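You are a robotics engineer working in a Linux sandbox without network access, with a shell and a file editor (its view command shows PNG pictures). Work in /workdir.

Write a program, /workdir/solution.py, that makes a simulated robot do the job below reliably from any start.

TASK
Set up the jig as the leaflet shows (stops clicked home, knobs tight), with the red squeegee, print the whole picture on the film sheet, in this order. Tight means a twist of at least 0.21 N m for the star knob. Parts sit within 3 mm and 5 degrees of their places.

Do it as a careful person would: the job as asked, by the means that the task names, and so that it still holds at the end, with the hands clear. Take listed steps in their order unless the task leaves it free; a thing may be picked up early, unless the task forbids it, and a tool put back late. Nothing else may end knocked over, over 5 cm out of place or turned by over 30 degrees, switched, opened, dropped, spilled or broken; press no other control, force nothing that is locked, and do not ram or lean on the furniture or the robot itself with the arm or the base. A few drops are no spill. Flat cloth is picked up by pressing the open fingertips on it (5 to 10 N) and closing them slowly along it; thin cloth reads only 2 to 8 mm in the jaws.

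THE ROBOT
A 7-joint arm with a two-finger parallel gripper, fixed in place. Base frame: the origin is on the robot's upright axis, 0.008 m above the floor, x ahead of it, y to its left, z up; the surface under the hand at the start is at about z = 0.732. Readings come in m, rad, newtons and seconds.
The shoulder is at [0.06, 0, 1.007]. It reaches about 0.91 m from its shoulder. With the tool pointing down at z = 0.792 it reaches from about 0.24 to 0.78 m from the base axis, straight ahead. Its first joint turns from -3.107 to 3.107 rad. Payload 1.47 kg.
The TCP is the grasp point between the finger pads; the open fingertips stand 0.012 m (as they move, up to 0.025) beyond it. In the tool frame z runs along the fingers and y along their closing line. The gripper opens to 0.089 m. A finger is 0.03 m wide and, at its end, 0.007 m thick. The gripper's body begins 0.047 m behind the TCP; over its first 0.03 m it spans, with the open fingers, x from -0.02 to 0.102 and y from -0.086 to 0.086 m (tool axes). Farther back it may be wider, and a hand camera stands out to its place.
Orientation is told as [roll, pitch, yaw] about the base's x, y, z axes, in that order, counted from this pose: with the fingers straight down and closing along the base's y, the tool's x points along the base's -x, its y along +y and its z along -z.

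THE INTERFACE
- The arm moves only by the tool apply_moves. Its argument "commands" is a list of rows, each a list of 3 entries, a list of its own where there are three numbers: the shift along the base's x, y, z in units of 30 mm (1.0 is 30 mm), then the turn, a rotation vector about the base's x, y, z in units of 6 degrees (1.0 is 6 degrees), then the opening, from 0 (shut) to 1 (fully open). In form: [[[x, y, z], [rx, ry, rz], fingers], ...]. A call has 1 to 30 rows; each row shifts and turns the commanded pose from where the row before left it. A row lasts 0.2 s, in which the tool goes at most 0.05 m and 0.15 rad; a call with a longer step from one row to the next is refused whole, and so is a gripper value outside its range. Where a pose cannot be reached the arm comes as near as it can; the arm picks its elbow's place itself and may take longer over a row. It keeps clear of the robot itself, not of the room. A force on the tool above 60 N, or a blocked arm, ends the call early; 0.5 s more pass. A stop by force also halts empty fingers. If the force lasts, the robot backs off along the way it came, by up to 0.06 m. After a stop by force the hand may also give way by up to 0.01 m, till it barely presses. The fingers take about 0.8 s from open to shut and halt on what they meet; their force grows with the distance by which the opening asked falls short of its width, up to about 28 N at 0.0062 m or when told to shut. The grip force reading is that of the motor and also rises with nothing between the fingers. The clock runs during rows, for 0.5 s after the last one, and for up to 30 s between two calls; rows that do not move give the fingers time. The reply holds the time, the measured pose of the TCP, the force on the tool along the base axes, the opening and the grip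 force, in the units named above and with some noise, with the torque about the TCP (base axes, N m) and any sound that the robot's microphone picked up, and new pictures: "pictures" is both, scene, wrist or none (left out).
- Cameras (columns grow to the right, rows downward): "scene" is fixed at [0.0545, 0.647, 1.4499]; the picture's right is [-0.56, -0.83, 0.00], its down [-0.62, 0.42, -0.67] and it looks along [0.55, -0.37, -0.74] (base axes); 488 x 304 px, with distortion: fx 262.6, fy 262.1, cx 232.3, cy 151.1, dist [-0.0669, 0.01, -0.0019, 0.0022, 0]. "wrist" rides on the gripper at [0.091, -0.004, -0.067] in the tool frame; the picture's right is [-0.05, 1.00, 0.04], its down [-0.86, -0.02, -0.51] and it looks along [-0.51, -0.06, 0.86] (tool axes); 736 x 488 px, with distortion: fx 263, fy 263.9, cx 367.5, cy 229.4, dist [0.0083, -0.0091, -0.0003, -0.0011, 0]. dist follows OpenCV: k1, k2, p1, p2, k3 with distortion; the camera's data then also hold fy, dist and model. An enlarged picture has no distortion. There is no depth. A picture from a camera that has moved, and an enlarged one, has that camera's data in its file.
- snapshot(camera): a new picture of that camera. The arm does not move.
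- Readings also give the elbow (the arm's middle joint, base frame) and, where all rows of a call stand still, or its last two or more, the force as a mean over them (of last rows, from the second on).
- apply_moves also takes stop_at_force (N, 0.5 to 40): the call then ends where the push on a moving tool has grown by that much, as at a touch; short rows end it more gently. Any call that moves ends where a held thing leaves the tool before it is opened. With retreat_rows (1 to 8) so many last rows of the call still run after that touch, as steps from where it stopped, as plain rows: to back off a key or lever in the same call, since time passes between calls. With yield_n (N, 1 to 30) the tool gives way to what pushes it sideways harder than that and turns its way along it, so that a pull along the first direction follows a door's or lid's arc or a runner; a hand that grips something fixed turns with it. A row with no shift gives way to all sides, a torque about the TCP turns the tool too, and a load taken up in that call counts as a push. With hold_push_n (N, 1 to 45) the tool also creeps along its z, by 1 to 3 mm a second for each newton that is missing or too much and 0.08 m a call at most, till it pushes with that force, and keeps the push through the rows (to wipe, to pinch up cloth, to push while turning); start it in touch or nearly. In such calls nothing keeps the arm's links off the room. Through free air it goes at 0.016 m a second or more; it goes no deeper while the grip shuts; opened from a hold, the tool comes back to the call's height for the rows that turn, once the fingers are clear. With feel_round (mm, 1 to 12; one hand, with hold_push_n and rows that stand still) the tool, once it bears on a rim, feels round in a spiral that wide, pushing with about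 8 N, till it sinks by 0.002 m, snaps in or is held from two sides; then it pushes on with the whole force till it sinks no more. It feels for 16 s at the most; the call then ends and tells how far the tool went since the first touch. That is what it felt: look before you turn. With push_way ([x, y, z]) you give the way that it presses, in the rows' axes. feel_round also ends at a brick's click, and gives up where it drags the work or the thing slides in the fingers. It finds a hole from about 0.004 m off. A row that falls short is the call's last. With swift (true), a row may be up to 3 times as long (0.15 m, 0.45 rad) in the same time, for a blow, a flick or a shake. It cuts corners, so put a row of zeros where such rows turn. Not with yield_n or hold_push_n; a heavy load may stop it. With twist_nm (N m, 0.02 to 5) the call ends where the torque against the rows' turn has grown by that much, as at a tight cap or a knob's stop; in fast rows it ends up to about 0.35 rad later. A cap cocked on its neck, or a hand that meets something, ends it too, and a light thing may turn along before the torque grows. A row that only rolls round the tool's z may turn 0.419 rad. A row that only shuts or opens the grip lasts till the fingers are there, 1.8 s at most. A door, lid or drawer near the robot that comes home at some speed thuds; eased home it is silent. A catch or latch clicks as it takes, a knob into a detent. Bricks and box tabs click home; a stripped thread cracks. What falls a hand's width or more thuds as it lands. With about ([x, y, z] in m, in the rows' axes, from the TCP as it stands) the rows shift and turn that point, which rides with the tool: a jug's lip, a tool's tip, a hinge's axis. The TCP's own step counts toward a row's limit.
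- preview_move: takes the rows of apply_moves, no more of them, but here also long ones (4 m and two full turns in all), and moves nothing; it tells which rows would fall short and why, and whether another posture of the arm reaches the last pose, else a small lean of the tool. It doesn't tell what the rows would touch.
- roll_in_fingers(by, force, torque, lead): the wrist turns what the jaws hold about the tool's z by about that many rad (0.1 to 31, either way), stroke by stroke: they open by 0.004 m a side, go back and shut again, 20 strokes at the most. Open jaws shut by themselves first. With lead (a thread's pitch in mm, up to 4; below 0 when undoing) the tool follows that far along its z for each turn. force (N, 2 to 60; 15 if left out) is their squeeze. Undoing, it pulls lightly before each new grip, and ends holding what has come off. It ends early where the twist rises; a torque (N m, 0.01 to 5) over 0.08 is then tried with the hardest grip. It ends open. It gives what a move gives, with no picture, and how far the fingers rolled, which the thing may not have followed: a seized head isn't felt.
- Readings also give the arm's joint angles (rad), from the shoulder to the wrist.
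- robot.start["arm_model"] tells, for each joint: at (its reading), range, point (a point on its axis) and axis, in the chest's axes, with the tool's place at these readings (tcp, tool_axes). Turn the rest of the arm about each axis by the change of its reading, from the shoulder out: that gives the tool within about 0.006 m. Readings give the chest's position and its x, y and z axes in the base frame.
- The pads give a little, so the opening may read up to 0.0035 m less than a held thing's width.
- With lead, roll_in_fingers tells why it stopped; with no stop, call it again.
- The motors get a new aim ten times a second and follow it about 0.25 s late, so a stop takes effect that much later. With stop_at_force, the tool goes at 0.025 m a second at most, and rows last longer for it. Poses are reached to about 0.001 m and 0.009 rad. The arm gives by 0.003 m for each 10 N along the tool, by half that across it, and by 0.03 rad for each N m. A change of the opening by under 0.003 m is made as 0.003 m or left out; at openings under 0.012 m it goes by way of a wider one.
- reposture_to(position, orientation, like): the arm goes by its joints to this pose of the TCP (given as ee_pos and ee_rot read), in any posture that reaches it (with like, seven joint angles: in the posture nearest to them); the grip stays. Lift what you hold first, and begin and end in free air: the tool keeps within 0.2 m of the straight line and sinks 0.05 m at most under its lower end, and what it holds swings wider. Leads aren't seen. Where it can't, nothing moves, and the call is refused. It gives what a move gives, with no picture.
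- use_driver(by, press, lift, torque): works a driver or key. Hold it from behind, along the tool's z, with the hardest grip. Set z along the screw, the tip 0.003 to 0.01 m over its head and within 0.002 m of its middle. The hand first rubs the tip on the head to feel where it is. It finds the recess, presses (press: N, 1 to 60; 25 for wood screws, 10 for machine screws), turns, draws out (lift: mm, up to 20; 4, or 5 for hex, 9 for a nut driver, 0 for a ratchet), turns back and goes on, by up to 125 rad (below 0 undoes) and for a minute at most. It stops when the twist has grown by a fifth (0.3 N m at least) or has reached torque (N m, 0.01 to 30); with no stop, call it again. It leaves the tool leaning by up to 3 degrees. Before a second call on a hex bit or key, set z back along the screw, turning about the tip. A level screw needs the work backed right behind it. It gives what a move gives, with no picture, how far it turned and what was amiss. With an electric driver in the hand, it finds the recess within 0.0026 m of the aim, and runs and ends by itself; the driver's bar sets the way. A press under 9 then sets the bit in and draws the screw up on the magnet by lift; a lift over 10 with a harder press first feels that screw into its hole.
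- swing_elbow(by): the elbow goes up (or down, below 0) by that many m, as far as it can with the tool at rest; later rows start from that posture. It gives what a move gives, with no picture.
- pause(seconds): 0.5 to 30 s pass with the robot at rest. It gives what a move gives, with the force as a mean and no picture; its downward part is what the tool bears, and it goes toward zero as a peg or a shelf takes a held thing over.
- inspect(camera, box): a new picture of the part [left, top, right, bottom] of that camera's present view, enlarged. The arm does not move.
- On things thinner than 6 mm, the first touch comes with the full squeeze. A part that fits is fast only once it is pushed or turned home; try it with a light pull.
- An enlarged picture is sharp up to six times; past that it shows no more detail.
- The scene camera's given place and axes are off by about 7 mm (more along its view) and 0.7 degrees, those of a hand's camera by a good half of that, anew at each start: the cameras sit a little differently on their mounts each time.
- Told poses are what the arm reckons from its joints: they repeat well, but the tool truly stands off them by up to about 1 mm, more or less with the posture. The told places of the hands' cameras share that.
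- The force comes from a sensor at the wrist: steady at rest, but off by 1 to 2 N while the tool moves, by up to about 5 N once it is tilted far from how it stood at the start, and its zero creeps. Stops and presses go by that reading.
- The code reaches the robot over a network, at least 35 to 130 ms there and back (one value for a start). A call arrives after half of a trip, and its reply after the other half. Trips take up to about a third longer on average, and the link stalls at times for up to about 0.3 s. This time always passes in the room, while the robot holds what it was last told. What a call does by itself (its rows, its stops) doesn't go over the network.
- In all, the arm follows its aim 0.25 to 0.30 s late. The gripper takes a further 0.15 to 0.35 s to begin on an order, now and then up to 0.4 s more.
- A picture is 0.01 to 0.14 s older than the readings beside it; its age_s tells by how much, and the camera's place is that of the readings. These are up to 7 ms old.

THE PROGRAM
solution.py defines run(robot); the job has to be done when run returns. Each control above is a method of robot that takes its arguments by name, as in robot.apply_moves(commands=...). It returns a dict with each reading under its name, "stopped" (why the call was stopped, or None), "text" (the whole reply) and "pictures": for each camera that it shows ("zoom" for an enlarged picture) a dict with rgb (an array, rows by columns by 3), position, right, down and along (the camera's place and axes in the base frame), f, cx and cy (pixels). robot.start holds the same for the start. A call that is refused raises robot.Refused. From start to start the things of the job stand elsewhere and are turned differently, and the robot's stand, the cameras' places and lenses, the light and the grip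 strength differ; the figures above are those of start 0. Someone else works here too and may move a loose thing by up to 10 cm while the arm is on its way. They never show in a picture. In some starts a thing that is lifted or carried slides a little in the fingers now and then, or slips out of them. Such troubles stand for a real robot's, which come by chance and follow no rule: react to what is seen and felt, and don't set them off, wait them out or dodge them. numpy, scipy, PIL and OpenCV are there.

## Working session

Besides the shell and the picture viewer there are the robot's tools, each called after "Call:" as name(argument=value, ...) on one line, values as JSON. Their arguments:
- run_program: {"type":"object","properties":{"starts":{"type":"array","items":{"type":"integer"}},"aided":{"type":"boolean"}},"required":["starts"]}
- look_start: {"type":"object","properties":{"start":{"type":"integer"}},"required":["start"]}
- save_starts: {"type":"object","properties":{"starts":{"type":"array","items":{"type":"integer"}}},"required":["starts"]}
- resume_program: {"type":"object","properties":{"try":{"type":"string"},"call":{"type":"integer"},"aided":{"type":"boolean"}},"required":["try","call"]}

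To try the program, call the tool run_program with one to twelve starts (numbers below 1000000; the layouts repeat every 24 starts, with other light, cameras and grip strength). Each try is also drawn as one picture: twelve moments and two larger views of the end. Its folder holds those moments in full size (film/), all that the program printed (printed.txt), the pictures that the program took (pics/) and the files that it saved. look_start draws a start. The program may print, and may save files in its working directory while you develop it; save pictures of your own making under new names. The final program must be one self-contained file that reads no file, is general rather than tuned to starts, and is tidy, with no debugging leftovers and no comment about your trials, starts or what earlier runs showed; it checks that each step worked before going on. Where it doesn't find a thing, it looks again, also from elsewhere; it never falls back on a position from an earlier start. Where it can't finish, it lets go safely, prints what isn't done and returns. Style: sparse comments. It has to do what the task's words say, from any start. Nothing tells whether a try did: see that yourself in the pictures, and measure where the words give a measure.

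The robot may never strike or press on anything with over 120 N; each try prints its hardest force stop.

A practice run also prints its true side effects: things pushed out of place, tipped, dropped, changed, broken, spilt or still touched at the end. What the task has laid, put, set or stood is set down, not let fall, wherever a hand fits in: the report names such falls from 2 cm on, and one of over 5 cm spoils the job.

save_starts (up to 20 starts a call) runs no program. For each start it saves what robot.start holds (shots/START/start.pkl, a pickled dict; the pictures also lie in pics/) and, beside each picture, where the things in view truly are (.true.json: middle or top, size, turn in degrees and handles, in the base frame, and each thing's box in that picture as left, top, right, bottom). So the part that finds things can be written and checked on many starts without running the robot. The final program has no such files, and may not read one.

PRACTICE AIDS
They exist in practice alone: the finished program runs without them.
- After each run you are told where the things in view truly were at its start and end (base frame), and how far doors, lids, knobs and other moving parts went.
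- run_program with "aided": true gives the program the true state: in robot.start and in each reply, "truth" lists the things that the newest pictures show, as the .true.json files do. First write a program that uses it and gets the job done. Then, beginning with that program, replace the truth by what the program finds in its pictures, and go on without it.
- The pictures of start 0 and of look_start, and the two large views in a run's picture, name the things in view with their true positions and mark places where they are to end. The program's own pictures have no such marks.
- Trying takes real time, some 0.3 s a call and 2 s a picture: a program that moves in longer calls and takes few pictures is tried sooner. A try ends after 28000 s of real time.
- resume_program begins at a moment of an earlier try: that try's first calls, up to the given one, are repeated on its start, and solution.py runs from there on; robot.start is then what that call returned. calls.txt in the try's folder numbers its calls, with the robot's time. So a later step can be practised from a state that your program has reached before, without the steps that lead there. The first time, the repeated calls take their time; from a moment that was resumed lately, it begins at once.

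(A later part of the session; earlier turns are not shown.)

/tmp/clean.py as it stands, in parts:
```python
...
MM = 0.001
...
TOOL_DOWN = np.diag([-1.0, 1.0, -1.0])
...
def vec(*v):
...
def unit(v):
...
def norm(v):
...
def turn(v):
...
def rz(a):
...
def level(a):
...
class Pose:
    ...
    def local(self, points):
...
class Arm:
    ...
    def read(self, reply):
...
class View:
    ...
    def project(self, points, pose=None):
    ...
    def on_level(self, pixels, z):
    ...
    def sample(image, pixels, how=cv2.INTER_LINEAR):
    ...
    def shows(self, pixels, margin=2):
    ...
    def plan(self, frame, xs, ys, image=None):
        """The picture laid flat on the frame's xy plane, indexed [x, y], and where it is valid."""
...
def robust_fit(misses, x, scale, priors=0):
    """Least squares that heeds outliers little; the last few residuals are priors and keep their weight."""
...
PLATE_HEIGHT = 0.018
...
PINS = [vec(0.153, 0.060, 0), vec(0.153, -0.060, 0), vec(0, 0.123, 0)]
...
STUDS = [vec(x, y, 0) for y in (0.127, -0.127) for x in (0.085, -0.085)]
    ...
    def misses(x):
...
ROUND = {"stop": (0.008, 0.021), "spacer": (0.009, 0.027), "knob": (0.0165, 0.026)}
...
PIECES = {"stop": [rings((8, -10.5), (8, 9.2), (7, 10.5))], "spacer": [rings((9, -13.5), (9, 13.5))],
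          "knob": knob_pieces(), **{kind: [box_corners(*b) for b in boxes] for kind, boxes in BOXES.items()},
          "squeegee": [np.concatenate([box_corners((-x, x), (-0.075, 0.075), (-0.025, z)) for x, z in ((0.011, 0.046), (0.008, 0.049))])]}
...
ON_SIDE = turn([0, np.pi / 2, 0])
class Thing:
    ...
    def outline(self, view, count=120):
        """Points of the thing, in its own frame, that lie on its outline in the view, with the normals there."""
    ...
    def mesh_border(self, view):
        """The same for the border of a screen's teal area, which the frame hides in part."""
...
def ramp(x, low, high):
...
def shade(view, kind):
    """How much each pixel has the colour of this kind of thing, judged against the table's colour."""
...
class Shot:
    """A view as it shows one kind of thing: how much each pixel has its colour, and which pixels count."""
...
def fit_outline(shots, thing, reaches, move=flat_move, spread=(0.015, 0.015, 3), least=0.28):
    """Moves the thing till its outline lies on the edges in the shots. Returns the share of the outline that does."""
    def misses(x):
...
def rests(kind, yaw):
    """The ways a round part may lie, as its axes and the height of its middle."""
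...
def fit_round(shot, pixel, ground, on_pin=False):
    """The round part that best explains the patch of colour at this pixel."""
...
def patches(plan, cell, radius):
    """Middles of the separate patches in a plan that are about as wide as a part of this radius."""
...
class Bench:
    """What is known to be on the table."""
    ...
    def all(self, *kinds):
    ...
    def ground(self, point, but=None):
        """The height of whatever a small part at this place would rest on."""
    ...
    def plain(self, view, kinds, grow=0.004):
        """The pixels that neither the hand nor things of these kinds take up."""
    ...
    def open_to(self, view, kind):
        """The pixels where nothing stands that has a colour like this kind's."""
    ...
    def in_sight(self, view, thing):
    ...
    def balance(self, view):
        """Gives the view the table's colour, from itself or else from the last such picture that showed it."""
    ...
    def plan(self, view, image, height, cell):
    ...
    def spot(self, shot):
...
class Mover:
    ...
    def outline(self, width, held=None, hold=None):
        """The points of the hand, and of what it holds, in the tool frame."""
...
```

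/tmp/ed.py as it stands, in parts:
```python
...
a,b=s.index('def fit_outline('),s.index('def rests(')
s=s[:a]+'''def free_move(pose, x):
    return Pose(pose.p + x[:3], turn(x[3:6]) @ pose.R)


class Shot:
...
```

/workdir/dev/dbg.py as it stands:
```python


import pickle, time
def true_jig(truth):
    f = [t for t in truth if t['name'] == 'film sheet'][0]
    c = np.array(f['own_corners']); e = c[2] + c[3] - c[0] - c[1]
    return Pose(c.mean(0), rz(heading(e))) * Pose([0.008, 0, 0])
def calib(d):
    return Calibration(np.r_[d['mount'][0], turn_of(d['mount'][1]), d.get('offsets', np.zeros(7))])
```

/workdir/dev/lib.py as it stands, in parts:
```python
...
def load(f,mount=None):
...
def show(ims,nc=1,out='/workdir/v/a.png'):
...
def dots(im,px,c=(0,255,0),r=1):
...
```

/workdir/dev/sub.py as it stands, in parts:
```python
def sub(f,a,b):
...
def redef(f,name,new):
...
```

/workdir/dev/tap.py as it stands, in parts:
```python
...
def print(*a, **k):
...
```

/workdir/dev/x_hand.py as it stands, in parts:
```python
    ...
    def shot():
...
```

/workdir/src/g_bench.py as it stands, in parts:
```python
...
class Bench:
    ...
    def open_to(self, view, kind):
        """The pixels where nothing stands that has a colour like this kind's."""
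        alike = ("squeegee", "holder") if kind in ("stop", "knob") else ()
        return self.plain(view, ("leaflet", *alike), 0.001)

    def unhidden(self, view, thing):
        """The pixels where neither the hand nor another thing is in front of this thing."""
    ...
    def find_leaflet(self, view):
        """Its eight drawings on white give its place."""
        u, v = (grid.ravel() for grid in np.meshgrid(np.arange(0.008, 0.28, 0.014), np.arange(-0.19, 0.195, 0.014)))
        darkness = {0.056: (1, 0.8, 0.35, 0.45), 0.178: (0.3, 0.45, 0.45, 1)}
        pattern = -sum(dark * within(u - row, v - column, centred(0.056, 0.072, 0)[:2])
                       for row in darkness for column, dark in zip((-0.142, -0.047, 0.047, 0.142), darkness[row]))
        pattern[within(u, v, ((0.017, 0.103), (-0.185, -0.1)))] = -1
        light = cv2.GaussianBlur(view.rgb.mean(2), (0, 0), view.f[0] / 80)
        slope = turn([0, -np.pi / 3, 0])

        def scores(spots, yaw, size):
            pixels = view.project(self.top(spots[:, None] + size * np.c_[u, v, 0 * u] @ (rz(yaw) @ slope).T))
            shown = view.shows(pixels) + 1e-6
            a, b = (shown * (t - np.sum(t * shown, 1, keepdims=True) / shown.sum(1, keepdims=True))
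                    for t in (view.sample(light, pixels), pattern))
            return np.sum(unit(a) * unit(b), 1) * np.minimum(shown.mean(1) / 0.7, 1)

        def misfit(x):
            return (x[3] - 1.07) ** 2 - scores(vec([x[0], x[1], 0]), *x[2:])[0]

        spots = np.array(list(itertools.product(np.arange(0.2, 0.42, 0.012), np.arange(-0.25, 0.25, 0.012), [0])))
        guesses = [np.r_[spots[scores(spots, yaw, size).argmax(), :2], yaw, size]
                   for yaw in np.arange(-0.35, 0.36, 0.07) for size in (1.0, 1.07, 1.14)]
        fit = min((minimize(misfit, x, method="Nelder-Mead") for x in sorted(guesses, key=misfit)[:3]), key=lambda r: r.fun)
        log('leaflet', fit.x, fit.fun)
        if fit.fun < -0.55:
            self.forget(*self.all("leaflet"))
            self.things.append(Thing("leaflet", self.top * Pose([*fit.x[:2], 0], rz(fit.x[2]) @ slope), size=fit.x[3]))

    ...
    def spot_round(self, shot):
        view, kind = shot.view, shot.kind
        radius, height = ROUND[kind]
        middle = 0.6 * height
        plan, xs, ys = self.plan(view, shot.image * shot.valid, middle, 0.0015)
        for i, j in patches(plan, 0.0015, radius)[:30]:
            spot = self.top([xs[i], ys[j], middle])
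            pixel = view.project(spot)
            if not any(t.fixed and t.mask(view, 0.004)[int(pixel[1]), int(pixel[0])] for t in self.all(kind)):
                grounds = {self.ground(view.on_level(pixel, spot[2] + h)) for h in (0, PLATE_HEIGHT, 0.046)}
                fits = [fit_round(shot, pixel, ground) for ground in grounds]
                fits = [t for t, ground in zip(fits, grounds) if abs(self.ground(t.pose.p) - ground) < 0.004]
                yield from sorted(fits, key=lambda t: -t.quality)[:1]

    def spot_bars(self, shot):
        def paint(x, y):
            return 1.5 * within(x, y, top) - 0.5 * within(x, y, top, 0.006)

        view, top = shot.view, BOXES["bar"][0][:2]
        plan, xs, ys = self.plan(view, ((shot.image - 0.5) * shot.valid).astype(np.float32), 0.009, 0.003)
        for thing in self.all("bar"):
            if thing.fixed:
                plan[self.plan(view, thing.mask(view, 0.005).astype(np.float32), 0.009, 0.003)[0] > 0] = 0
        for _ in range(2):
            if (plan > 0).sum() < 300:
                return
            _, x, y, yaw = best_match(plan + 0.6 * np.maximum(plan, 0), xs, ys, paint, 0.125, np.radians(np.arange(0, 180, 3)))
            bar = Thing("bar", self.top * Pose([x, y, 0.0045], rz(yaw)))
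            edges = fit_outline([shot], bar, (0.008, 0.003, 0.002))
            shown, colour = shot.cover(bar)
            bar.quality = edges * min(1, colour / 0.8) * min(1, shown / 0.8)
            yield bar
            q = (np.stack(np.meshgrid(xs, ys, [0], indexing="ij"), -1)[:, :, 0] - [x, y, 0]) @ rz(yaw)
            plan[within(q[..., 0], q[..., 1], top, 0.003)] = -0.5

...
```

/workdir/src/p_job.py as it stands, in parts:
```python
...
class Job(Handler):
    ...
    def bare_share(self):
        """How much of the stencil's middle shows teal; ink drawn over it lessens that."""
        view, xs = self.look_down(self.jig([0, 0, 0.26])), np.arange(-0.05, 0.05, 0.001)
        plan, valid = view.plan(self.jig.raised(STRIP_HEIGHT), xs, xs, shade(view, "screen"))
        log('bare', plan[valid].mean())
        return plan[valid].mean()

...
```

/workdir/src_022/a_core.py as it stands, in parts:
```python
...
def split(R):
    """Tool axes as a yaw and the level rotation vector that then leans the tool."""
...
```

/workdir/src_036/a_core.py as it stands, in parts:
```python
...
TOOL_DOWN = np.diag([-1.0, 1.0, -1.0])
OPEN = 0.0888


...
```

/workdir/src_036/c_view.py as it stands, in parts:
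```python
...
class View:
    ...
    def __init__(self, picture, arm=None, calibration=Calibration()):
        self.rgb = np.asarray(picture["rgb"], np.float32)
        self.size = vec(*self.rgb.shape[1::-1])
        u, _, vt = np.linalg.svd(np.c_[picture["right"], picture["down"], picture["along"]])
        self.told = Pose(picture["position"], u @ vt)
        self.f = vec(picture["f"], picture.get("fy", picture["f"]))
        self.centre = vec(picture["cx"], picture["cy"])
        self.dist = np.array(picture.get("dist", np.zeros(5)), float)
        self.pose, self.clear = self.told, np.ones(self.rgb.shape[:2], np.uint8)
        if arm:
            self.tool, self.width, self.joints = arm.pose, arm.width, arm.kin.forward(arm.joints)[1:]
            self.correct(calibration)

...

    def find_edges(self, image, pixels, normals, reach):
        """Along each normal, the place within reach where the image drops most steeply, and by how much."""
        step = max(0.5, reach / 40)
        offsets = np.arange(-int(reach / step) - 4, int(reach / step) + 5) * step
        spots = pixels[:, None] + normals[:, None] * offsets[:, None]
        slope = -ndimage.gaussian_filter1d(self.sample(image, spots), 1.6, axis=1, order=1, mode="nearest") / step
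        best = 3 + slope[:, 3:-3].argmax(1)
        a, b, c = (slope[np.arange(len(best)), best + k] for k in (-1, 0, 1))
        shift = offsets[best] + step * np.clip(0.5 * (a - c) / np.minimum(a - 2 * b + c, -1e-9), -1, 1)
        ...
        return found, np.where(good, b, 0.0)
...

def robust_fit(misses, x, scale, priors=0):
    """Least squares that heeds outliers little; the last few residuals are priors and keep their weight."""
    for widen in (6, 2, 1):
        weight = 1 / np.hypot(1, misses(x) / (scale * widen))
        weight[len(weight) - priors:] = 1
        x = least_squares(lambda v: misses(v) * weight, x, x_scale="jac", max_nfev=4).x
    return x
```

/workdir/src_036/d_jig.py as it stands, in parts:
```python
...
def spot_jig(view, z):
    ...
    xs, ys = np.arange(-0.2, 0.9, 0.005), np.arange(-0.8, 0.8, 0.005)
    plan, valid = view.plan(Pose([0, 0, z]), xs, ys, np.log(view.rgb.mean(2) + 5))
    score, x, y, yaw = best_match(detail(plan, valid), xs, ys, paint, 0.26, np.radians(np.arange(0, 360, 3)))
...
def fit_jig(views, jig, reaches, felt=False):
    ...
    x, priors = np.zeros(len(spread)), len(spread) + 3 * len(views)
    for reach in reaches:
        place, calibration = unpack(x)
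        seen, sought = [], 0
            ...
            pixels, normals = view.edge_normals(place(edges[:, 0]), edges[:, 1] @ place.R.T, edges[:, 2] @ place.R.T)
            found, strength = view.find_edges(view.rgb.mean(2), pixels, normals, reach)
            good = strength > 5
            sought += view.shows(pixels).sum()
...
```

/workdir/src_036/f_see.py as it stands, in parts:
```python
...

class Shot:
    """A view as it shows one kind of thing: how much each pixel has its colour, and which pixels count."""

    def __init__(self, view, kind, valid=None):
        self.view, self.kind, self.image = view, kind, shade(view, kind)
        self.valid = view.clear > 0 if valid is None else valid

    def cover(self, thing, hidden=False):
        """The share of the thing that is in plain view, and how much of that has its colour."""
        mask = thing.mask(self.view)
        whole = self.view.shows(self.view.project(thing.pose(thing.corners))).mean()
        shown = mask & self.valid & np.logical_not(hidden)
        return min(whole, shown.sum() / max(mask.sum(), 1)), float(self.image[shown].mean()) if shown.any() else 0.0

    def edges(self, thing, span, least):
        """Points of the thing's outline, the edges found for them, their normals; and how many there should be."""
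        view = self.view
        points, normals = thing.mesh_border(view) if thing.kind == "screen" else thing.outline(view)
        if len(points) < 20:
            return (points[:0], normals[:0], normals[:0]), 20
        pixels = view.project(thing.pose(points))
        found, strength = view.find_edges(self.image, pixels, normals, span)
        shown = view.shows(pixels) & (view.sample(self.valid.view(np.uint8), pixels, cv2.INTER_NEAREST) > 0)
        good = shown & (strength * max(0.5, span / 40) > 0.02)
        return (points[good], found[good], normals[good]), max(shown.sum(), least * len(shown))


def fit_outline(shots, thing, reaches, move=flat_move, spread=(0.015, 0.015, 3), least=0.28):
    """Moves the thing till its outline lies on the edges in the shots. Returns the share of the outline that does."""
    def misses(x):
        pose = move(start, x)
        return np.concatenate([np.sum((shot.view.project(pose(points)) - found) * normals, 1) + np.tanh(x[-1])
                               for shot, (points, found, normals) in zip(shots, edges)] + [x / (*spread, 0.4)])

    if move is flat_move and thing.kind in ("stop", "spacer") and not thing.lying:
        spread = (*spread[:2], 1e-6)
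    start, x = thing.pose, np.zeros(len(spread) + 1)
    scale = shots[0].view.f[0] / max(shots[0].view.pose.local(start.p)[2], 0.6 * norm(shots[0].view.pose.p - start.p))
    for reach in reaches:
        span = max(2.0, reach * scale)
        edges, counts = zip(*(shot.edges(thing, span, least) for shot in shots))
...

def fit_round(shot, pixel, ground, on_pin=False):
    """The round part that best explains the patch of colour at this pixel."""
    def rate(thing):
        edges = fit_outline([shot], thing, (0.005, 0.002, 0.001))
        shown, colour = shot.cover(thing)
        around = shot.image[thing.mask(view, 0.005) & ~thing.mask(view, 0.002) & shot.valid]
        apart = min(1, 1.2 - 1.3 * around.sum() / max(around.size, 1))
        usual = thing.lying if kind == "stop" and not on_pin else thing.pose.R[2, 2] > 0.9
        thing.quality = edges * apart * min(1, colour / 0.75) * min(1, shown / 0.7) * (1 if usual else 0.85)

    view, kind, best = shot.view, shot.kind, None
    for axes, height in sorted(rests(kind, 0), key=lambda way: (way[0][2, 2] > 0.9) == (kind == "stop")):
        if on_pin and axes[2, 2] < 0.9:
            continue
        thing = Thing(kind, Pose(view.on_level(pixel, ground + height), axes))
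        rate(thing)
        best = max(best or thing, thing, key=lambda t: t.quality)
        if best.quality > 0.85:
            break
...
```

```bash
cd /workdir && cat > dev/ds.py <<'EOF'
exec(open('/workdir/dev/lib.py').read())
import re,collections,multiprocessing
def log(*a): pass
def states(run):
    return [(int(m[1]),m[0]) for m in re.findall(r'STATE (s\d+) after call (\d+)',open(run+'/log.txt').read())]
def bench_for(v):
    run=os.path.dirname(v.name); n=int(v.name[-8:-4]); S=states(run); s=([x for x in S if x[0]<n] or S[:1])[-1]
    d=pickle.load(open(f'{run}/{s[1]}.state','rb')); B=Bench(v.J,vec(.06,0,1.007)); B.colours=d['colours']; B.things=[]
    for k,p,R,q,size,f,wk in d['things']:
        t=Thing(k,Pose(p,R),q,size); t.fixed=f
        if f or k=='squeegee': B.things.append(t)
    T=[]
    for t in v.d['truth']:
        k=t['name'].split()[-1]; t['kind']=k; t['c']=np.array(t['centre'])
        if k in PIECES and k!='leaflet' and not any(o.kind==k and o.fixed and norm((o.pose.p-t['c'])[:2])<.01 for o in B.things):
            T.append(t)
            if k=='bar' and t['tilt']<5: B.things.append(Thing(k,Pose(t['c'],rz(np.radians(t['yaw']+90)))))
            if k=='screen' and t['tilt']<5: B.things.append(Thing(k,Pose(t['c'],rz(np.radians(t['yaw']+90)))))
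    B.balance(v); return B,T
def index(runs):
    W=[];Z=[];seen=set()
    for r in runs:
      for f in sorted(glob.glob(f'/workdir/runs/{r}_*/i*.pkl')):
        d=pickle.load(open(f,'rb')); who=d['who']
        if d.get('cam')=='scene' or not d.get('truth') or 'find_jig' in who: continue
        key=(os.path.dirname(f),d['kind'],tuple((d['p']*50).round()),tuple(sorted(tuple((np.array(t['centre'])*100).round()) for t in d['truth'])))
        if key in seen: continue
        seen.add(key)
        if d['kind']=='wrist' and 'look_down' in who and 'print' not in who and 'locate' not in who: W.append(f)
        elif who.split('/')[-1] in('refit','recheck','sits','has_slid'): Z.append((f,who))
    return W,Z
if __name__=='__main__' and sys.argv[0].endswith('ds.py'):
    W,Z=index(sys.argv[1:]); pickle.dump((W,Z),open('/workdir/dev/index.pkl','wb')); print(len(W),len(Z),collections.Counter(w.split('/')[-1] for _,w in Z))
EOF
python3 dev/ds.py 035 036 037
cat > /tmp/a.py <<'EOF'
exec(open('/workdir/dev/ds.py').read())
W,Z=pickle.load(open('/workdir/dev/index.pkl','rb'))
S=collections.defaultdict(list)
for f in W[::4]:
    v=load(f); B,T=bench_for(v)
    tone=np.log((cv2.GaussianBlur(v.rgb,(0,0),0.6)+4)/(v.table+4)); F=np.dstack([tone[...,0]-tone[...,1],tone[...,1]-tone[...,2],tone.mean(2)]).astype(np.float32)
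    def add(name,P):
        px=v.project(P); ok=v.shows(px)&(np.linalg.norm((P-v.pose.p)[:,:2],axis=1)<1.2*(v.pose.p[2]-P[:,2]))
        if ok.mean()>.9: S[name].append(np.median(v.sample(F,px[ok]),0))
    g=np.random.default_rng(0).uniform(-1,1,(40,3))
    for t in T:
        if t['kind'] in ROUND: add(t['kind'],t['c']+g*.005)
    add('plate',v.J(g*[.02,.004,0]+[-.03,-.153,0]))
    for s in B.all('screen'):
        add('wood',s.pose(g*[.005,.05,0]+[-.1325,0,.0125])); add('ink',s.pose(g*[.004,.05,0]+[.108,0,-.01])); add('mesh',s.pose(g*[.004,.05,0]+[.07,0,-.012]));add('picture',s.pose(g*[.005,.005,0]+[.005,0,-.012]))
    for s in B.all('squeegee'): add('squeegee',s.pose(g*[.004,.05,0]+[0,0,.049])); add('holder',s.pose(g*[.002,.004,0]+[.019,.075,0]))
for k,a in S.items(): print(k,len(a),*[n+str(np.percentile(np.array(a)[:,i],[2,20,50,80,98]).round(2)) for i,n in enumerate(('red','yel','lum'))])
EOF
python3 /tmp/a.py
```

```text
691 1168 Counter({'recheck': 431, 'sits': 333, 'refit': 317, 'has_slid': 87})
ink 42 red[0.11 0.2  0.22 0.26 0.3 ] yel[0.14 0.24 0.3  0.43 0.46] lum[-0.26 -0.15 -0.05  0.08  0.22]
mesh 44 red[-1.   -0.8  -0.72 -0.66 -0.19] yel[-0.19 -0.17 -0.1  -0.03  0.01] lum[-0.59 -0.47 -0.33 -0.18  0.12]
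picture 42 red[-0.05 -0.02  0.    0.06  0.06] yel[-0.14 -0.02  0.04  0.07  0.1 ] lum[0.02 0.16 0.23 0.45 0.6 ]
spacer 161 red[0.11 0.18 0.23 0.27 0.52] yel[0.3  0.69 0.86 1.04 1.67] lum[-1.1  -0.89 -0.72 -0.39 -0.09]
stop 97 red[0.68 0.85 0.98 1.07 1.18] yel[-0.37 -0.24 -0.01  0.17  0.49] lum[-0.93 -0.78 -0.61 -0.45 -0.22]
knob 250 red[-0.07 -0.05 -0.03 -0.01  0.04] yel[-0.16 -0.14 -0.1  -0.05  0.02] lum[-1.69 -1.2  -0.97 -0.79 -0.54]
plate 73 red[-0.73 -0.11 -0.09 -0.06 -0.04] yel[-0.56 -0.04  0.    0.03  0.08] lum[-1.33 -0.96 -0.52 -0.39 -0.25]
holder 67 red[-0.    0.15  0.26  0.84  1.04] yel[-0.21 -0.01  0.13  0.32  0.47] lum[-1.35 -1.04 -0.83 -0.42  0.03]
squeegee 28 red[0.42 0.65 0.72 0.86 1.01] yel[-0.2  -0.04  0.06  0.23  0.31] lum[-0.95 -0.78 -0.68 -0.52 -0.25]
wood 34 red[0.06 0.08 0.12 0.15 0.18] yel[0.14 0.21 0.24 0.3  0.34] lum[-0.28 -0.17 -0.04  0.05  0.18]
```

```bash
cd /workdir && cat > dev/ev.py <<'EOF'
import os; os.environ['OMP_NUM_THREADS']=os.environ['OPENBLAS_NUM_THREADS']='1'
exec(open('/workdir/dev/ds.py').read())
cv2.setNumThreads(1)
# ev.py kinds stride
W,Z=pickle.load(open('/workdir/dev/index.pkl','rb')); kinds=sys.argv[1].split(',')
def crop(v,p,t,label,z=2,h=48):
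    c=v.project(p); M=np.float32([[z,0,h-z*c[0]],[0,z,h-z*c[1]]]); a=np.ascontiguousarray(cv2.warpAffine(255*(v.rgb/255)**.7,M,(2*h,2*h)).astype(np.uint8))
    if t: dots(a,(v.project(t.pose(t.outline(v,16)[0]))-c)*z+h,(0,255,0),.5)
    cv2.putText(a,label,(1,10),0,.36,(0,0,255),1); cv2.putText(a,v.name.split('/')[-2].replace('_start',':')[1:]+':'+v.name[-8:-4].lstrip('0'),(1,2*h-3),0,.36,(0,0,255),1); return a
def one(f):
    v=load(f); B,T=bench_for(v); out=[]
    for kind in kinds:
        t0=time.time(); shot=Shot(v,kind,B.open_to(v,kind)); found=[t for t in B.spot(shot) if B.in_sight(v,t)]; out.append((kind,'time',time.time()-t0,None,None))
        mine=[t for t in T if t['kind']==kind]
        for t in mine:
            c=t['c']; x=Thing(kind,Pose(c)); px=v.project(c+.013*np.r_[np.eye(3),-np.eye(3)])
            if not(v.shows(px,4).all() and norm((c-v.pose.p)[:2])<1.1*(v.pose.p[2]-c[2]) and all(B.in_sight(v,Thing(kind,Pose(c+d))) for d in .007*np.r_[np.eye(3)[:2],-np.eye(3)[:2]])): continue
            if min(norm((v.J.local(c)-h)[:2]) for h in STUDS+PINS)<.004: continue
            near=[o for o in found if norm(o.pose.p-c)<.007]; b=max(near,key=lambda o:o.quality) if near else None; q=b.quality if b else 0
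            out.append((kind,'true',q,(f[:-9],tuple((c*200).round())),crop(v,c,b,f"{q:.2f} t{t['tilt']}") if q<=.62 else None))
        for o in found:
            if o.quality>.5 and all(norm(o.pose.p-t['c'])>.007 for t in mine):
                out.append((kind,'false',o.quality,(f[:-9],tuple((o.pose.p*50).round())),crop(v,o.pose.p,o,f'F{o.quality:.2f} {o.pose.R[2,2]:.1f}')))
    return out
with multiprocessing.Pool(2) as P: R=[x for o in P.map(one,W[::int(sys.argv[2])],4) for x in o]
C=[]
for k in kinds:
    tr_=[x for x in R if x[:2]==(k,'true')]; fa=[x for x in R if x[:2]==(k,'false')]; q=np.array([x[2] for x in tr_])
    print(k,len(q),'missed',(q<=.62).sum(),'zero',(q==0).sum(),'pct',np.percentile(q,[10,25,50]).round(2),'false>.62',sum(x[2]>.62 for x in fa),'>.5',len(fa),'t',np.mean([x[2] for x in R if x[:2]==(k,'time')]).round(2))
    n=96//len(kinds)
    C+=list({x[3]:x[4] for x in tr_ if x[4] is not None}.values())[:2*n//3]+list({x[3]:x[4] for x in sorted(fa,key=lambda x:-x[2]) if x[2]>.6}.values())[:n//3]
show(C,16)
EOF
time python3 dev/ev.py stop,spacer,knob 2
```

```text
stop 172 missed 2 zero 2 pct [0.9  0.96 0.98] false>.62 0 >.5 1 t 0.1
spacer 294 missed 34 zero 12 pct [0.59 0.76 0.92] false>.62 3 >.5 9 t 0.31
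knob 458 missed 82 zero 50 pct [0.   0.79 0.9 ] false>.62 1 >.5 11 t 1.57
real	5m48.935s
user	11m20.479s
sys	0m6.434s
```

View /workdir/v/a.png

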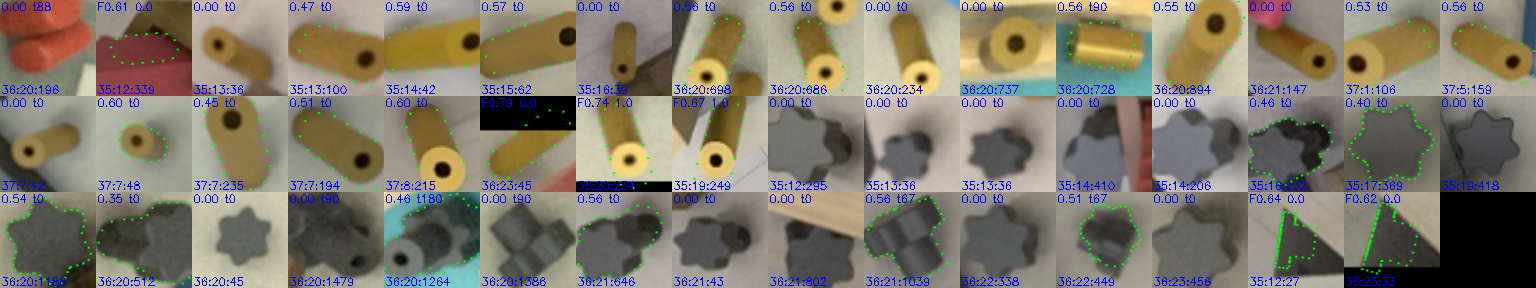

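```bash
cd /workdir && cat dev/sub.py; cat > /tmp/e1.py <<'EOF'
exec(open('/workdir/dev/sub.py').read())
redef('c','robust_fit','''def robust_fit(misses, x, scale, priors=0):
    """Least squares that heeds outliers little; the last few residuals are priors and keep their weight."""
    for widths in ((6, 3), (2, 1, 1)):
        now, step = misses(x), np.zeros(len(x))
        slopes = np.array([(misses(x + d) - now) / 1e-6 for d in 1e-6 * np.eye(len(x))]).T
        for widen in widths:
            weight = 1 / np.hypot(1, (now + slopes @ step) / (scale * widen))
            weight[len(weight) - priors:] = 1
            step = np.linalg.lstsq(slopes * weight[:, None], -now * weight, rcond=1e-12)[0]
        x = x + step
    return x
''')
sub('c','''    def find_edges(self, image, pixels, normals, reach):
        """Along each normal, the place within reach where the image drops most steeply, and by how much."""''','''    def scale(self, point):
        """Pixels to the metre, for small things at this point."""
        return self.f[0] / max(self.pose.local(point)[2], 0.6 * norm(self.pose.p - point))

    def find_edges(self, image, pixels, normals, reach, top=np.inf):
        """Along each normal, the place within reach where the image, cut off at top, drops most steeply, and how steeply."""''')
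sub('c','''        spots = pixels[:, None] + normals[:, None] * offsets[:, None]
        slope = -ndimage.gaussian_filter1d(self.sample(image, spots), 1.6, axis=1, order=1, mode="nearest") / step''','''        values = np.minimum(self.sample(image, pixels[:, None] + normals[:, None] * offsets[:, None]), top)
        slope = -ndimage.gaussian_filter1d(values, 1.6, axis=1, order=1, mode="nearest") / step''')
redef('f','shade','''def tint(view, kind):
    """How much each pixel has the colour of this kind of thing: 0 like the table, about 1 or more on such a thing."""
    tone = np.log((cv2.GaussianBlur(view.rgb, (0, 0), 0.5 + view.f[0] / 2000) + 4) / (view.table + 4))
    red, yellow, dark = tone[..., 0] - tone[..., 1], tone[..., 1] - tone[..., 2], -tone.mean(2)
    if kind in ("stop", "squeegee"):
        value = (red - 0.7 * np.maximum(yellow, 0) - 0.1) / (0.45 if kind == "stop" else 0.32)
    elif kind == "spacer":
        value = (yellow - 0.8 * np.maximum(red - 0.25, 0) - 0.1) / 0.38
    elif kind == "bar":
        value = (np.minimum(-yellow - 0.3 * red, -1.3 * yellow) - 0.15) / 0.4
    elif kind == "screen":
        value = np.minimum((-red - 0.4 * np.maximum(yellow, 0) + 0.2) / 0.5, 1)
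    else:
        value = (dark - 1.5 * np.maximum(yellow, -0.15) - 3 * np.maximum(np.abs(red + 0.03) - 0.08, 0) - 0.1) / 0.6
    return np.clip(value, 0, 3).astype(np.float32)
''')
redef('f','Shot','''class Shot:
    """A view as it shows one kind of thing: how much each pixel has its colour, and which pixels count."""

    def __init__(self, view, kind, valid=None):
        self.view, self.kind, self.tint = view, kind, tint(view, kind)
        self.image = np.minimum(self.tint, 1)
        self.valid = view.clear > 0 if valid is None else valid

    def counts(self, pixels):
        return self.view.shows(pixels) & (self.view.sample(self.valid.view(np.uint8), pixels, cv2.INTER_NEAREST) > 0)

    def cover(self, thing, hidden=False):
        """The share of the thing that is in plain view, and how much of that has its colour."""
        mask = thing.mask(self.view)
        whole = self.view.shows(self.view.project(thing.pose(thing.corners))).mean()
        shown = mask & self.valid & np.logical_not(hidden)
        return min(whole, shown.sum() / max(mask.sum(), 1)), float(self.image[shown].mean()) if shown.any() else 0.0

    def depth(self, thing):
        """How deep the colour is where the thing is palest."""
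        shown = thing.mask(self.view) & self.valid & (self.tint > 0.5)
        return float(np.percentile(self.tint[shown], 35)) if shown.any() else 1.0

    def edges(self, thing, span, least):
        """Points of the thing's outline, the edges found for them, their normals; and how many there should be."""
        view = self.view
        points, normals = thing.mesh_border(view) if thing.kind == "screen" else thing.outline(view)
        if len(points) < 20:
            return (points[:0], normals[:0], normals[:0]), 20
        pixels = view.project(thing.pose(points))
        found, strength = view.find_edges(self.tint, pixels, normals, span, self.depth(thing))
        shown = self.counts(pixels)
        good = shown & (strength * max(0.5, span / 40) > 0.02)
        return (points[good], found[good], normals[good]), max(shown.sum(), least * len(shown))

    def align(self, thing, reach):
        """Shifts the thing by up to so many mm to where the colour fades outward all along its outline; tells how well."""
        view, scale = self.view, self.view.scale(thing.pose.p) * MM
        points, normals = thing.outline(view, 20 if thing.kind == "knob" else 60)
        pixels, middle = view.project(thing.pose(points)), view.project(thing.pose.p)
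        patch = view.sample(self.tint, middle + scale * np.mgrid[-40:41, -40:41].T)
        fade = np.dstack([-ndimage.gaussian_filter(patch, 0.7, order) for order in ((0, 1), (1, 0))])
        fade /= np.maximum(np.linalg.norm(fade, axis=2, keepdims=True), 0.07)
        shifts = np.mgrid[-reach:reach + 1, -reach:reach + 1].T.reshape(-1, 1, 2)
        shown = self.counts(pixels + scale * shifts)
        agree = np.maximum(np.sum(view.sample(fade, (pixels - middle) / scale + 40 + shifts) * normals, 2), 0) ** 4
        scores = np.sum(agree * shown, 1) / np.maximum(shown.sum(1), 0.75 * len(pixels))
        thing.pose = Pose(view.on_level(middle + scale * shifts[scores.argmax(), 0], thing.pose.p[2]), thing.pose.R)
        return scores.max()
''')
sub('f','''    scale = shots[0].view.f[0] / max(shots[0].view.pose.local(start.p)[2], 0.6 * norm(shots[0].view.pose.p - start.p))
    for reach in reaches:
        span = max(2.0, reach * scale)''','''    for reach in reaches:
        span = max(2.0, reach * shots[0].view.scale(start.p))''')
redef('f','rests','''def rests(kind):
    """The axes that a round part may rest in: standing, and all others."""
    if kind != "knob":
        return [np.eye(3)], [rz(k * np.pi / 9) @ ON_SIDE for k in range(9)]
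    standing = [rz(k * np.pi / 15) for k in range(5)]
    lying = [rz(k * np.pi / 9) @ turn([0, tilt, 0]) @ rz(np.pi / 6) for k in range(18) for tilt in (1.17, np.pi / 2)]
    return standing, [axes @ TOOL_DOWN for axes in standing] + lying
''')
redef('f','fit_round','''def fit_round(shot, pixel, ground, on_pin=False):
    """The round part that best explains the patch of colour at this pixel."""
    fits = []
    for ways, weight in zip(rests(shot.kind), (1,) if on_pin else (0.9, 1) if shot.kind == "stop" else (1, 0.9)):
        guesses = [Thing(shot.kind, Pose(R=axes)) for axes in ways]
        for guess in guesses:
            guess.pose.p = shot.view.on_level(pixel, ground + guess.rest_height)
            guess.quality = shot.align(guess, 9)
        for thing in sorted(guesses, key=lambda t: -t.quality)[:2]:
            edges = fit_outline([shot], thing, (0.002, 0.001))
            shown, colour = shot.cover(thing)
            thing.parts = edges, shot.align(thing, 0), colour, shown
            thing.quality = weight * np.sqrt(edges * shot.align(thing, 0)) * min(1, colour / 0.7) * min(1, shown / 0.6)
            fits.append(thing)
        if max(t.quality for t in fits) > 0.85:
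            break
    return max(fits, key=lambda t: t.quality)
''')
redef('f','patches','''def patches(plan, radius):
    """Middles of the patches in a plan that stand out from most of what is around them, the plainest first."""
    inner, fine = (cv2.GaussianBlur(plan.astype(np.float32), (0, 0), k * radius) for k in (0.5, 0.2))
    ring = [np.roll(fine, np.round((radius + 5) * level(k * np.pi / 6)[:2]).astype(int), (0, 1)) for k in range(12)]
    lead = inner - np.sort(ring, 0)[5:9].mean(0)
    peaks = (lead == ndimage.maximum_filter(lead, int(2 * radius))) & (lead > 0.3) & (inner > 0.5)
    return np.argwhere(peaks)[np.argsort(-lead[peaks])]
''')
sub('g','''shot.image * shot.valid, middle, 0.0015)
        for i, j in patches(plan, 0.0015, radius)[:30]:''','''shot.tint * shot.valid, middle, 0.002)
        for i, j in patches(plan, radius / 0.002)[:10]:''')
sub('g','''            if not any(t.fixed and t.mask(view, 0.004)[int(pixel[1]), int(pixel[0])] for t in self.all(kind)):
                grounds = {self.ground(view.on_level(pixel, spot[2] + h)) for h in (0, PLATE_HEIGHT, 0.046)}
                fits = [fit_round(shot, pixel, ground) for ground in grounds]
                fits = [t for t, ground in zip(fits, grounds) if abs(self.ground(t.pose.p) - ground) < 0.004]
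                yield from sorted(fits, key=lambda t: -t.quality)[:1]''','''            grounds = {self.ground(view.on_level(pixel, spot[2] + h)) for h in (0, PLATE_HEIGHT, 0.046)}
            fits = [fit_round(shot, pixel, ground) for ground in grounds]
            fits = [t for t, ground in zip(fits, grounds) if abs(self.ground(t.pose.p) - ground) < 0.004]
            yield from sorted(fits, key=lambda t: -t.quality)[:1]''')
sub('g','''        return self.plain(view, ("leaflet", *alike), 0.001)

    def unhidden''','''        valid = self.plain(view, ("leaflet", *alike), 0.001)
        for thing in self.all(kind):
            if thing.fixed:
                valid &= ~thing.mask(view, 0.002)
        return valid

    def unhidden''')
sub('g','''        for thing in self.all("bar"):
            if thing.fixed:
                plan[self.plan(view, thing.mask(view, 0.005).astype(np.float32), 0.009, 0.003)[0] > 0] = 0
''','')
sub('p','shade(view, "screen")','tint(view, "screen")')
EOF
python3 /tmp/e1.py; time python3 dev/ev.py stop,spacer,knob 4
```

```text
def sub(f,a,b):
    f='/workdir/src/'+[x for x in __import__('os').listdir('/workdir/src') if x.startswith(f)][0] if len(f)==1 else f
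    s=open(f).read(); assert s.count(a)>=1,(f,a); open(f,'w').write(s.replace(a,b,1))
def redef(f,name,new):
    import re,os
    f='/workdir/src/'+[x for x in os.listdir('/workdir/src') if x.startswith(f)][0]
    L=open(f).read().split('\n'); i=[k for k,l in enumerate(L) if re.match(rf' *def {name}\(',l)][0]; ind=len(L[i])-len(L[i].lstrip()); j=i+1
    while j<len(L) and (not L[j].strip() or len(L[j])-len(L[j].lstrip())>ind): j+=1
    while not L[j-1].strip(): j-=1
    open(f,'w').write('\n'.join(L[:i]+(new.strip('\n').split('\n') if new else [])+L[j+(not new):]))Traceback (most recent call last):
  File "/tmp/e1.py", line 40, in <module>
    redef('f','Shot','''class Shot:
    ~~~~~^^^^^^^^^^^^^^^^^^^^^^^^^^
        """A view as it shows one kind of thing: how much each pixel has its colour, and which pixels count."""
        ^^^^^^^^^^^^^^^^^^^^^^^^^^^^^^^^^^^^^^^^^^^^^^^^^^^^^^^^^^^^^^^^^^^^^^^^^^^^^^^^^^^^^^^^^^^^^^^^^^^^^^^
    ...<46 lines>...
            return scores.max()
            ^^^^^^^^^^^^^^^^^^^
    ''')
    ^^^^
  File "<string>", line 7, in redef
IndexError: list index out of range
multiprocessing.pool.RemoteTraceback: 
"""
Traceback (most recent call last):
  File "/workdir/dev/ev.py", line 13, in one
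    t0=time.time(); shot=Shot(v,kind,B.open_to(v,kind)); found=[t for t in B.spot(shot) if B.in_sight(v,t)]; out.append((kind,'time',time.time()-t0,None,None))
                         ~~~~^^^^^^^^^^^^^^^^^^^^^^^^^^
  File "/workdir/src/f_see.py", line 39, in __init__
    self.view, self.kind, self.image = view, kind, shade(view, kind)
                                                   ^^^^^
NameError: name 'shade' is not defined. Did you mean: 'slide'?
"""

The above exception was the direct cause of the following exception:

Traceback (most recent call last):
  File "/workdir/dev/ev.py", line 25, in <module>
    with multiprocessing.Pool(2) as P: R=[x for o in P.map(one,W[::int(sys.argv[2])],4) for x in o]
                                                     ~~~~~^^^^^^^^^^^^^^^^^^^^^^^^^^^^^
NameError: name 'shade' is not defined

real	0m0.671s
user	0m0.832s
sys	0m0.101s
```

View /workdir/v/a.png

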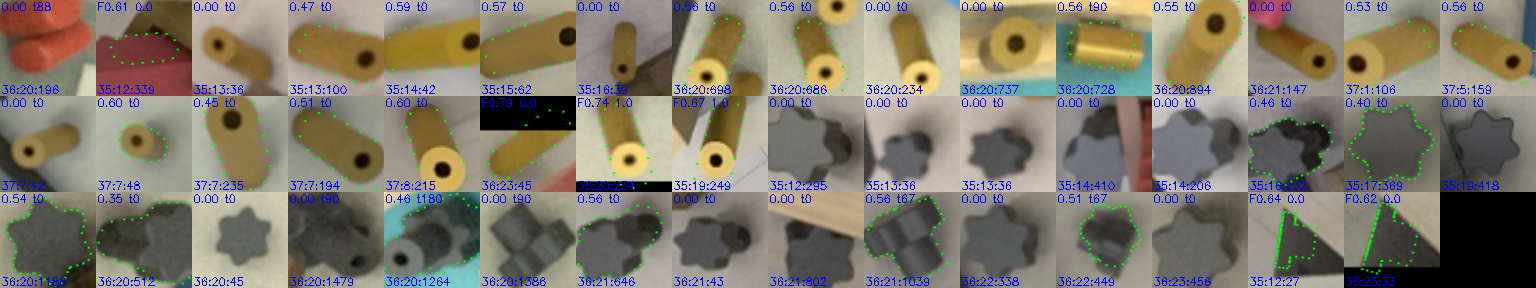

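```bash
cd /workdir && sed -i "s/rf' \*def {name}\\\\('/rf' *(def|class) {name}[(:]'/" dev/sub.py && grep -c "def|class" dev/sub.py; cp src_036/*.py src/; python3 /tmp/e1.py && time python3 dev/ev.py stop,spacer,knob 4 2>&1 | tail -12
```

```text
1
stop 90 missed 0 zero 0 pct [0.93 0.95 0.96] false>.62 0 >.5 6 t 0.09
spacer 141 missed 6 zero 1 pct [0.73 0.81 0.89] false>.62 6 >.5 40 t 0.29
knob 215 missed 7 zero 2 pct [0.75 0.9  0.95] false>.62 9 >.5 123 t 2.18
real	3m43.644s
user	7m19.821s
sys	0m3.213s
```

View /workdir/v/a.png

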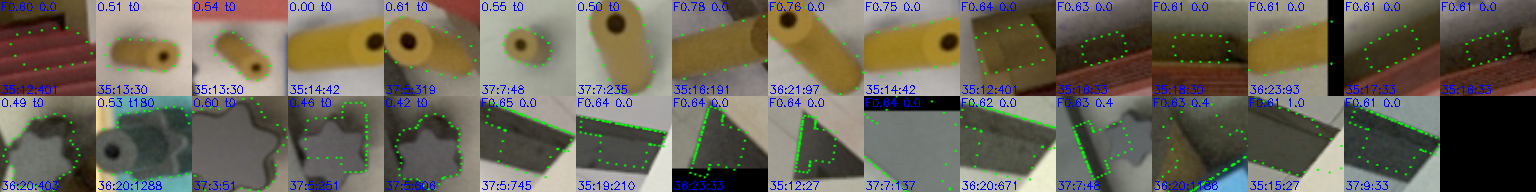

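```bash
cd /workdir && cat > /tmp/e2.py <<'EOF'
exec(open('/workdir/dev/sub.py').read())
redef('c','find_edges','''    def find_edges(self, pixels, normals, reach, tint=None, top=1.0):
        """Along each normal, the place within reach where the light, or else the tint, drops most steeply, and how steeply."""
        def drop(values):
            return -ndimage.gaussian_filter1d(values, 1.6, axis=1, order=1, mode="nearest")

        step = max(0.5, reach / 40)
        offsets = np.arange(-int(reach / step) - 4, int(reach / step) + 5) * step
        spots = pixels[:, None] + normals[:, None] * offsets[:, None]
        light = self.sample(self.light, spots)
        if tint is None:
            slope = drop(light)
        else:
            tint = np.minimum(self.sample(tint, spots), top)
            slope = drop(tint) + GEN * np.abs(drop(np.log(light))) * np.minimum(ndimage.maximum_filter1d(tint, 7), 1)
        best = 3 + slope[:, 3:-3].argmax(1)
        a, b, c = (slope[np.arange(len(best)), best + k] for k in (-1, 0, 1))
        shift = offsets[best] + step * np.clip(0.5 * (a - c) / np.minimum(a - 2 * b + c, -1e-9), -1, 1)
        found = pixels + normals * shift[:, None]
        good = self.shows(pixels) & self.shows(found, 4) & (b >= a) & (b >= c)
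        return found, np.where(good, b, 0.0)
''')
sub('c','''        self.size = vec''','''        self.light = self.rgb.mean(2) + 5
        self.size = vec''')
sub('d','view.find_edges(view.rgb.mean(2), pixels, normals, reach)\n            good = strength > 5','view.find_edges(pixels, normals, reach)\n            good = strength > 2.5')
sub('d','np.log(view.rgb.mean(2) + 5)','np.log(view.light)')
sub('g','cv2.GaussianBlur(view.rgb.mean(2)','cv2.GaussianBlur(view.light')
sub('f','view.find_edges(self.tint, pixels, normals, span, self.depth(thing))','view.find_edges(pixels, normals, span, self.tint, self.depth(thing))')
sub('f','strength * max(0.5, span / 40) > 0.02','strength > 0.02')
sub('f','''        shown = thing.mask(self.view) & self.valid & (self.tint > 0.5)
        return float(np.percentile(self.tint[shown], 35)) if shown.any() else 1.0''','''        inside = self.tint[thing.mask(self.view) & self.valid]
        return float(np.percentile(np.r_[inside[inside > 0.5], 1], 35))''')
redef('f','align','''    def align(self, things, reach):
        """Shifts each guess by up to so many mm to where edges run most along its outline. Returns how well they do."""
        def fading(patch, faint):
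            fade = np.dstack([-ndimage.gaussian_filter(patch, 0.7, order) for order in ((0, 1), (1, 0))])
            return fade / np.maximum(np.linalg.norm(fade, axis=2, keepdims=True), faint)

        view, scores = self.view, []
        middle, scale = view.project(things[0].pose.p), view.scale(things[0].pose.p) * MM
        grid, shifts = np.mgrid[-40:41, -40:41].T, np.mgrid[-reach:reach + 1, -reach:reach + 1].T.reshape(-1, 1, 2)
        tint, light = (view.sample(image, middle + scale * grid) for image in (self.tint, self.light))
        rim = ramp(ndimage.maximum_filter(tint, 3), 0.2, 0.6)[..., None]
        field = np.dstack([fading(tint, 0.07), rim * fading(np.log(light), 0.05), self.counts(middle + scale * grid)])
        for thing in things:
            points, normals = thing.outline(view, 20 if thing.kind == "knob" else 60)
            at = view.sample(field, (view.project(thing.pose(points)) - middle) / scale + 40 + shifts)
            agree = np.maximum(np.sum(at[..., :2] * normals, 2), np.abs(np.sum(at[..., 2:4] * normals, 2))) ** 8
            score = np.sum(agree * at[..., 4], 1) / np.maximum(at[..., 4].sum(1), 0.75 * len(points))
            thing.pose = Pose(view.on_level(middle + scale * shifts[score.argmax(), 0], thing.pose.p[2]), thing.pose.R)
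            scores.append(score.max())
        return np.array(scores)
''')
redef('f','fit_round','''def fit_round(shot, pixel, ground, on_pin=False):
    """The round part that best explains the patch of colour at this pixel."""
    fits = []
    for ways, weight in zip(rests(shot.kind), (1,) if on_pin else (0.9, 1) if shot.kind == "stop" else (1, 0.9)):
        guesses = [Thing(shot.kind, Pose(R=axes)) for axes in ways]
        for guess in guesses:
            guess.pose.p = shot.view.on_level(pixel, ground + guess.rest_height)
        for k in np.argsort(-shot.align(guesses, 8))[:2]:
            thing = guesses[k]
            edges = fit_outline([shot], thing, (0.002, 0.001)) * shot.align([thing], 0)[0]
            shown, colour = shot.cover(thing)
            thing.quality = weight * np.sqrt(edges) * min(1, colour / 0.7) * min(1, shown / 0.6)
            fits.append(thing)
        if max(t.quality for t in fits) > 0.8:
            break
    return max(fits, key=lambda t: t.quality)
''')
sub('g','alike = ("squeegee", "holder") if kind in ("stop", "knob") else ()','alike = ("squeegee", "holder") if kind in ROUND else ()')
sub('a','OPEN = 0.0888','OPEN = 0.0888\nGEN = 1.0')
EOF
python3 /tmp/e2.py && time python3 dev/ev.py spacer,knob 4 2>&1 | tail -12
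```

```text
The above exception was the direct cause of the following exception:

Traceback (most recent call last):
  File "/workdir/dev/ev.py", line 25, in <module>
    with multiprocessing.Pool(2) as P: R=[x for o in P.map(one,W[::int(sys.argv[2])],4) for x in o]
                                                     ~~~~~^^^^^^^^^^^^^^^^^^^^^^^^^^^^^
AttributeError: 'Shot' object has no attribute 'light'
real	0m2.727s
user	0m4.461s
sys	0m0.474s
```

View /workdir/v/a.png

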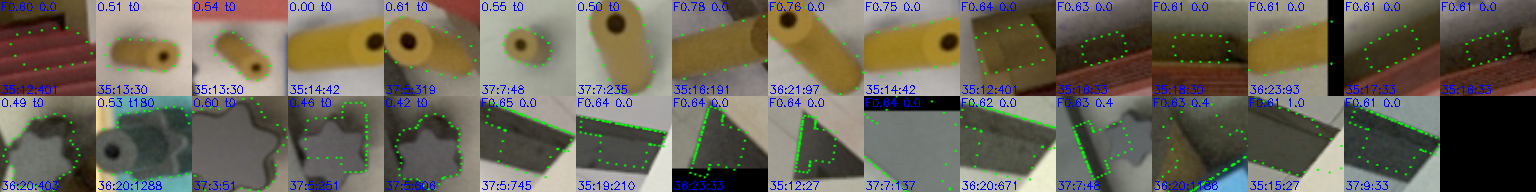

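```bash
cd /workdir && sed -i 's/for image in (self.tint, self.light))/for image in (self.tint, view.light))/' src/f_see.py && time python3 dev/ev.py spacer,knob 4 2>&1 | tail -4
```

```text
spacer 141 missed 4 zero 1 pct [0.75 0.83 0.93] false>.62 5 >.5 20 t 0.19
knob 215 missed 1 zero 1 pct [0.8  0.9  0.93] false>.62 20 >.5 155 t 1.91
real	3m5.545s
user	6m3.583s
sys	0m2.518s
```

View /workdir/v/a.png

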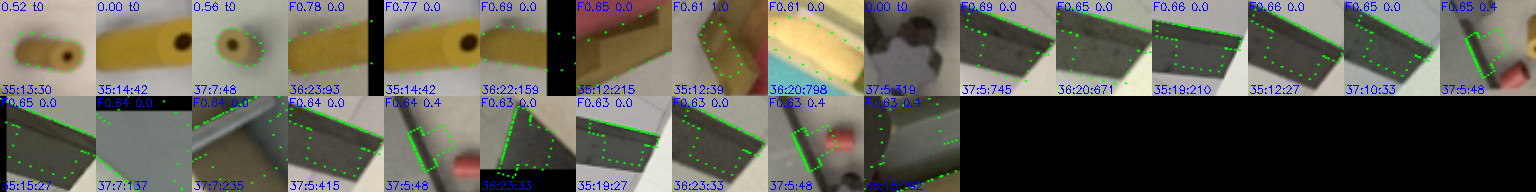

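```bash
cd /workdir && cat > /tmp/e3.py <<'EOF'
exec(open('/workdir/dev/sub.py').read())
redef('e','outline','''    def outline(self, view, count=150):
        """Evenly spread points of the thing, in its own frame, that lie on its outline in the view, with the normals there."""
        hulls = list(self.hulls(view))
        if not hulls:
            return np.zeros((0, 3)), np.zeros((0, 2))
        corners, pixels = (np.concatenate(part) for part in zip(*hulls))
        firsts = np.cumsum([0] + [len(hull) for hull, _ in hulls])
        following = np.arange(1, len(pixels) + 1)
        following[firsts[1:] - 1] = firsts[:-1]
        sides = pixels[following] - pixels
        normals = unit(np.c_[sides[:, 1], -sides[:, 0]])
        ends, gap = np.r_[0, np.cumsum(np.linalg.norm(sides, axis=1))], 2 * np.ptp(pixels, axis=0).sum() / count
        at = np.interp(np.arange(gap / 4, ends[-1], gap / 2), ends, np.arange(len(ends)))
        i, share = at.astype(int) % len(pixels), at[:, None] % 1
        spots = pixels[i] + share * sides[i] + 0.3 * normals[i]
        free = np.maximum.reduceat(spots @ normals.T - np.sum(pixels * normals, 1), firsts[:-1], axis=1).min(1) > 0
        kept = np.flatnonzero(free)[np.unique(spots[free] // gap @ (1, 1e4), return_index=True)[1]]
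        return (corners[i] + share * (corners[following[i]] - corners[i]))[kept], normals[i][kept]
''')
sub('f','thing.outline(view, 20 if thing.kind == "knob" else 60)','thing.outline(view, 80)')
sub('f','shot.align(guesses, 8)','shot.align(guesses, 9)')
sub('f','min(1, shown / 0.6)','min(1, shown / 0.7)')
sub('f','''        whole = self.view.shows(self.view.project(thing.pose(thing.corners))).mean()
''','''        whole = self.view.shows(self.view.project(thing.pose(thing.corners))).mean()
''')
EOF
python3 /tmp/e3.py && time python3 dev/ev.py stop,spacer,knob 3 2>&1 | tail -4
```

```text
stop 120 missed 0 zero 0 pct [0.91 0.93 0.95] false>.62 0 >.5 7 t 0.09
spacer 203 missed 5 zero 1 pct [0.79 0.84 0.93] false>.62 5 >.5 12 t 0.17
knob 310 missed 4 zero 2 pct [0.83 0.9  0.94] false>.62 0 >.5 14 t 1.41
real	3m16.378s
user	6m23.635s
sys	0m4.010s
```

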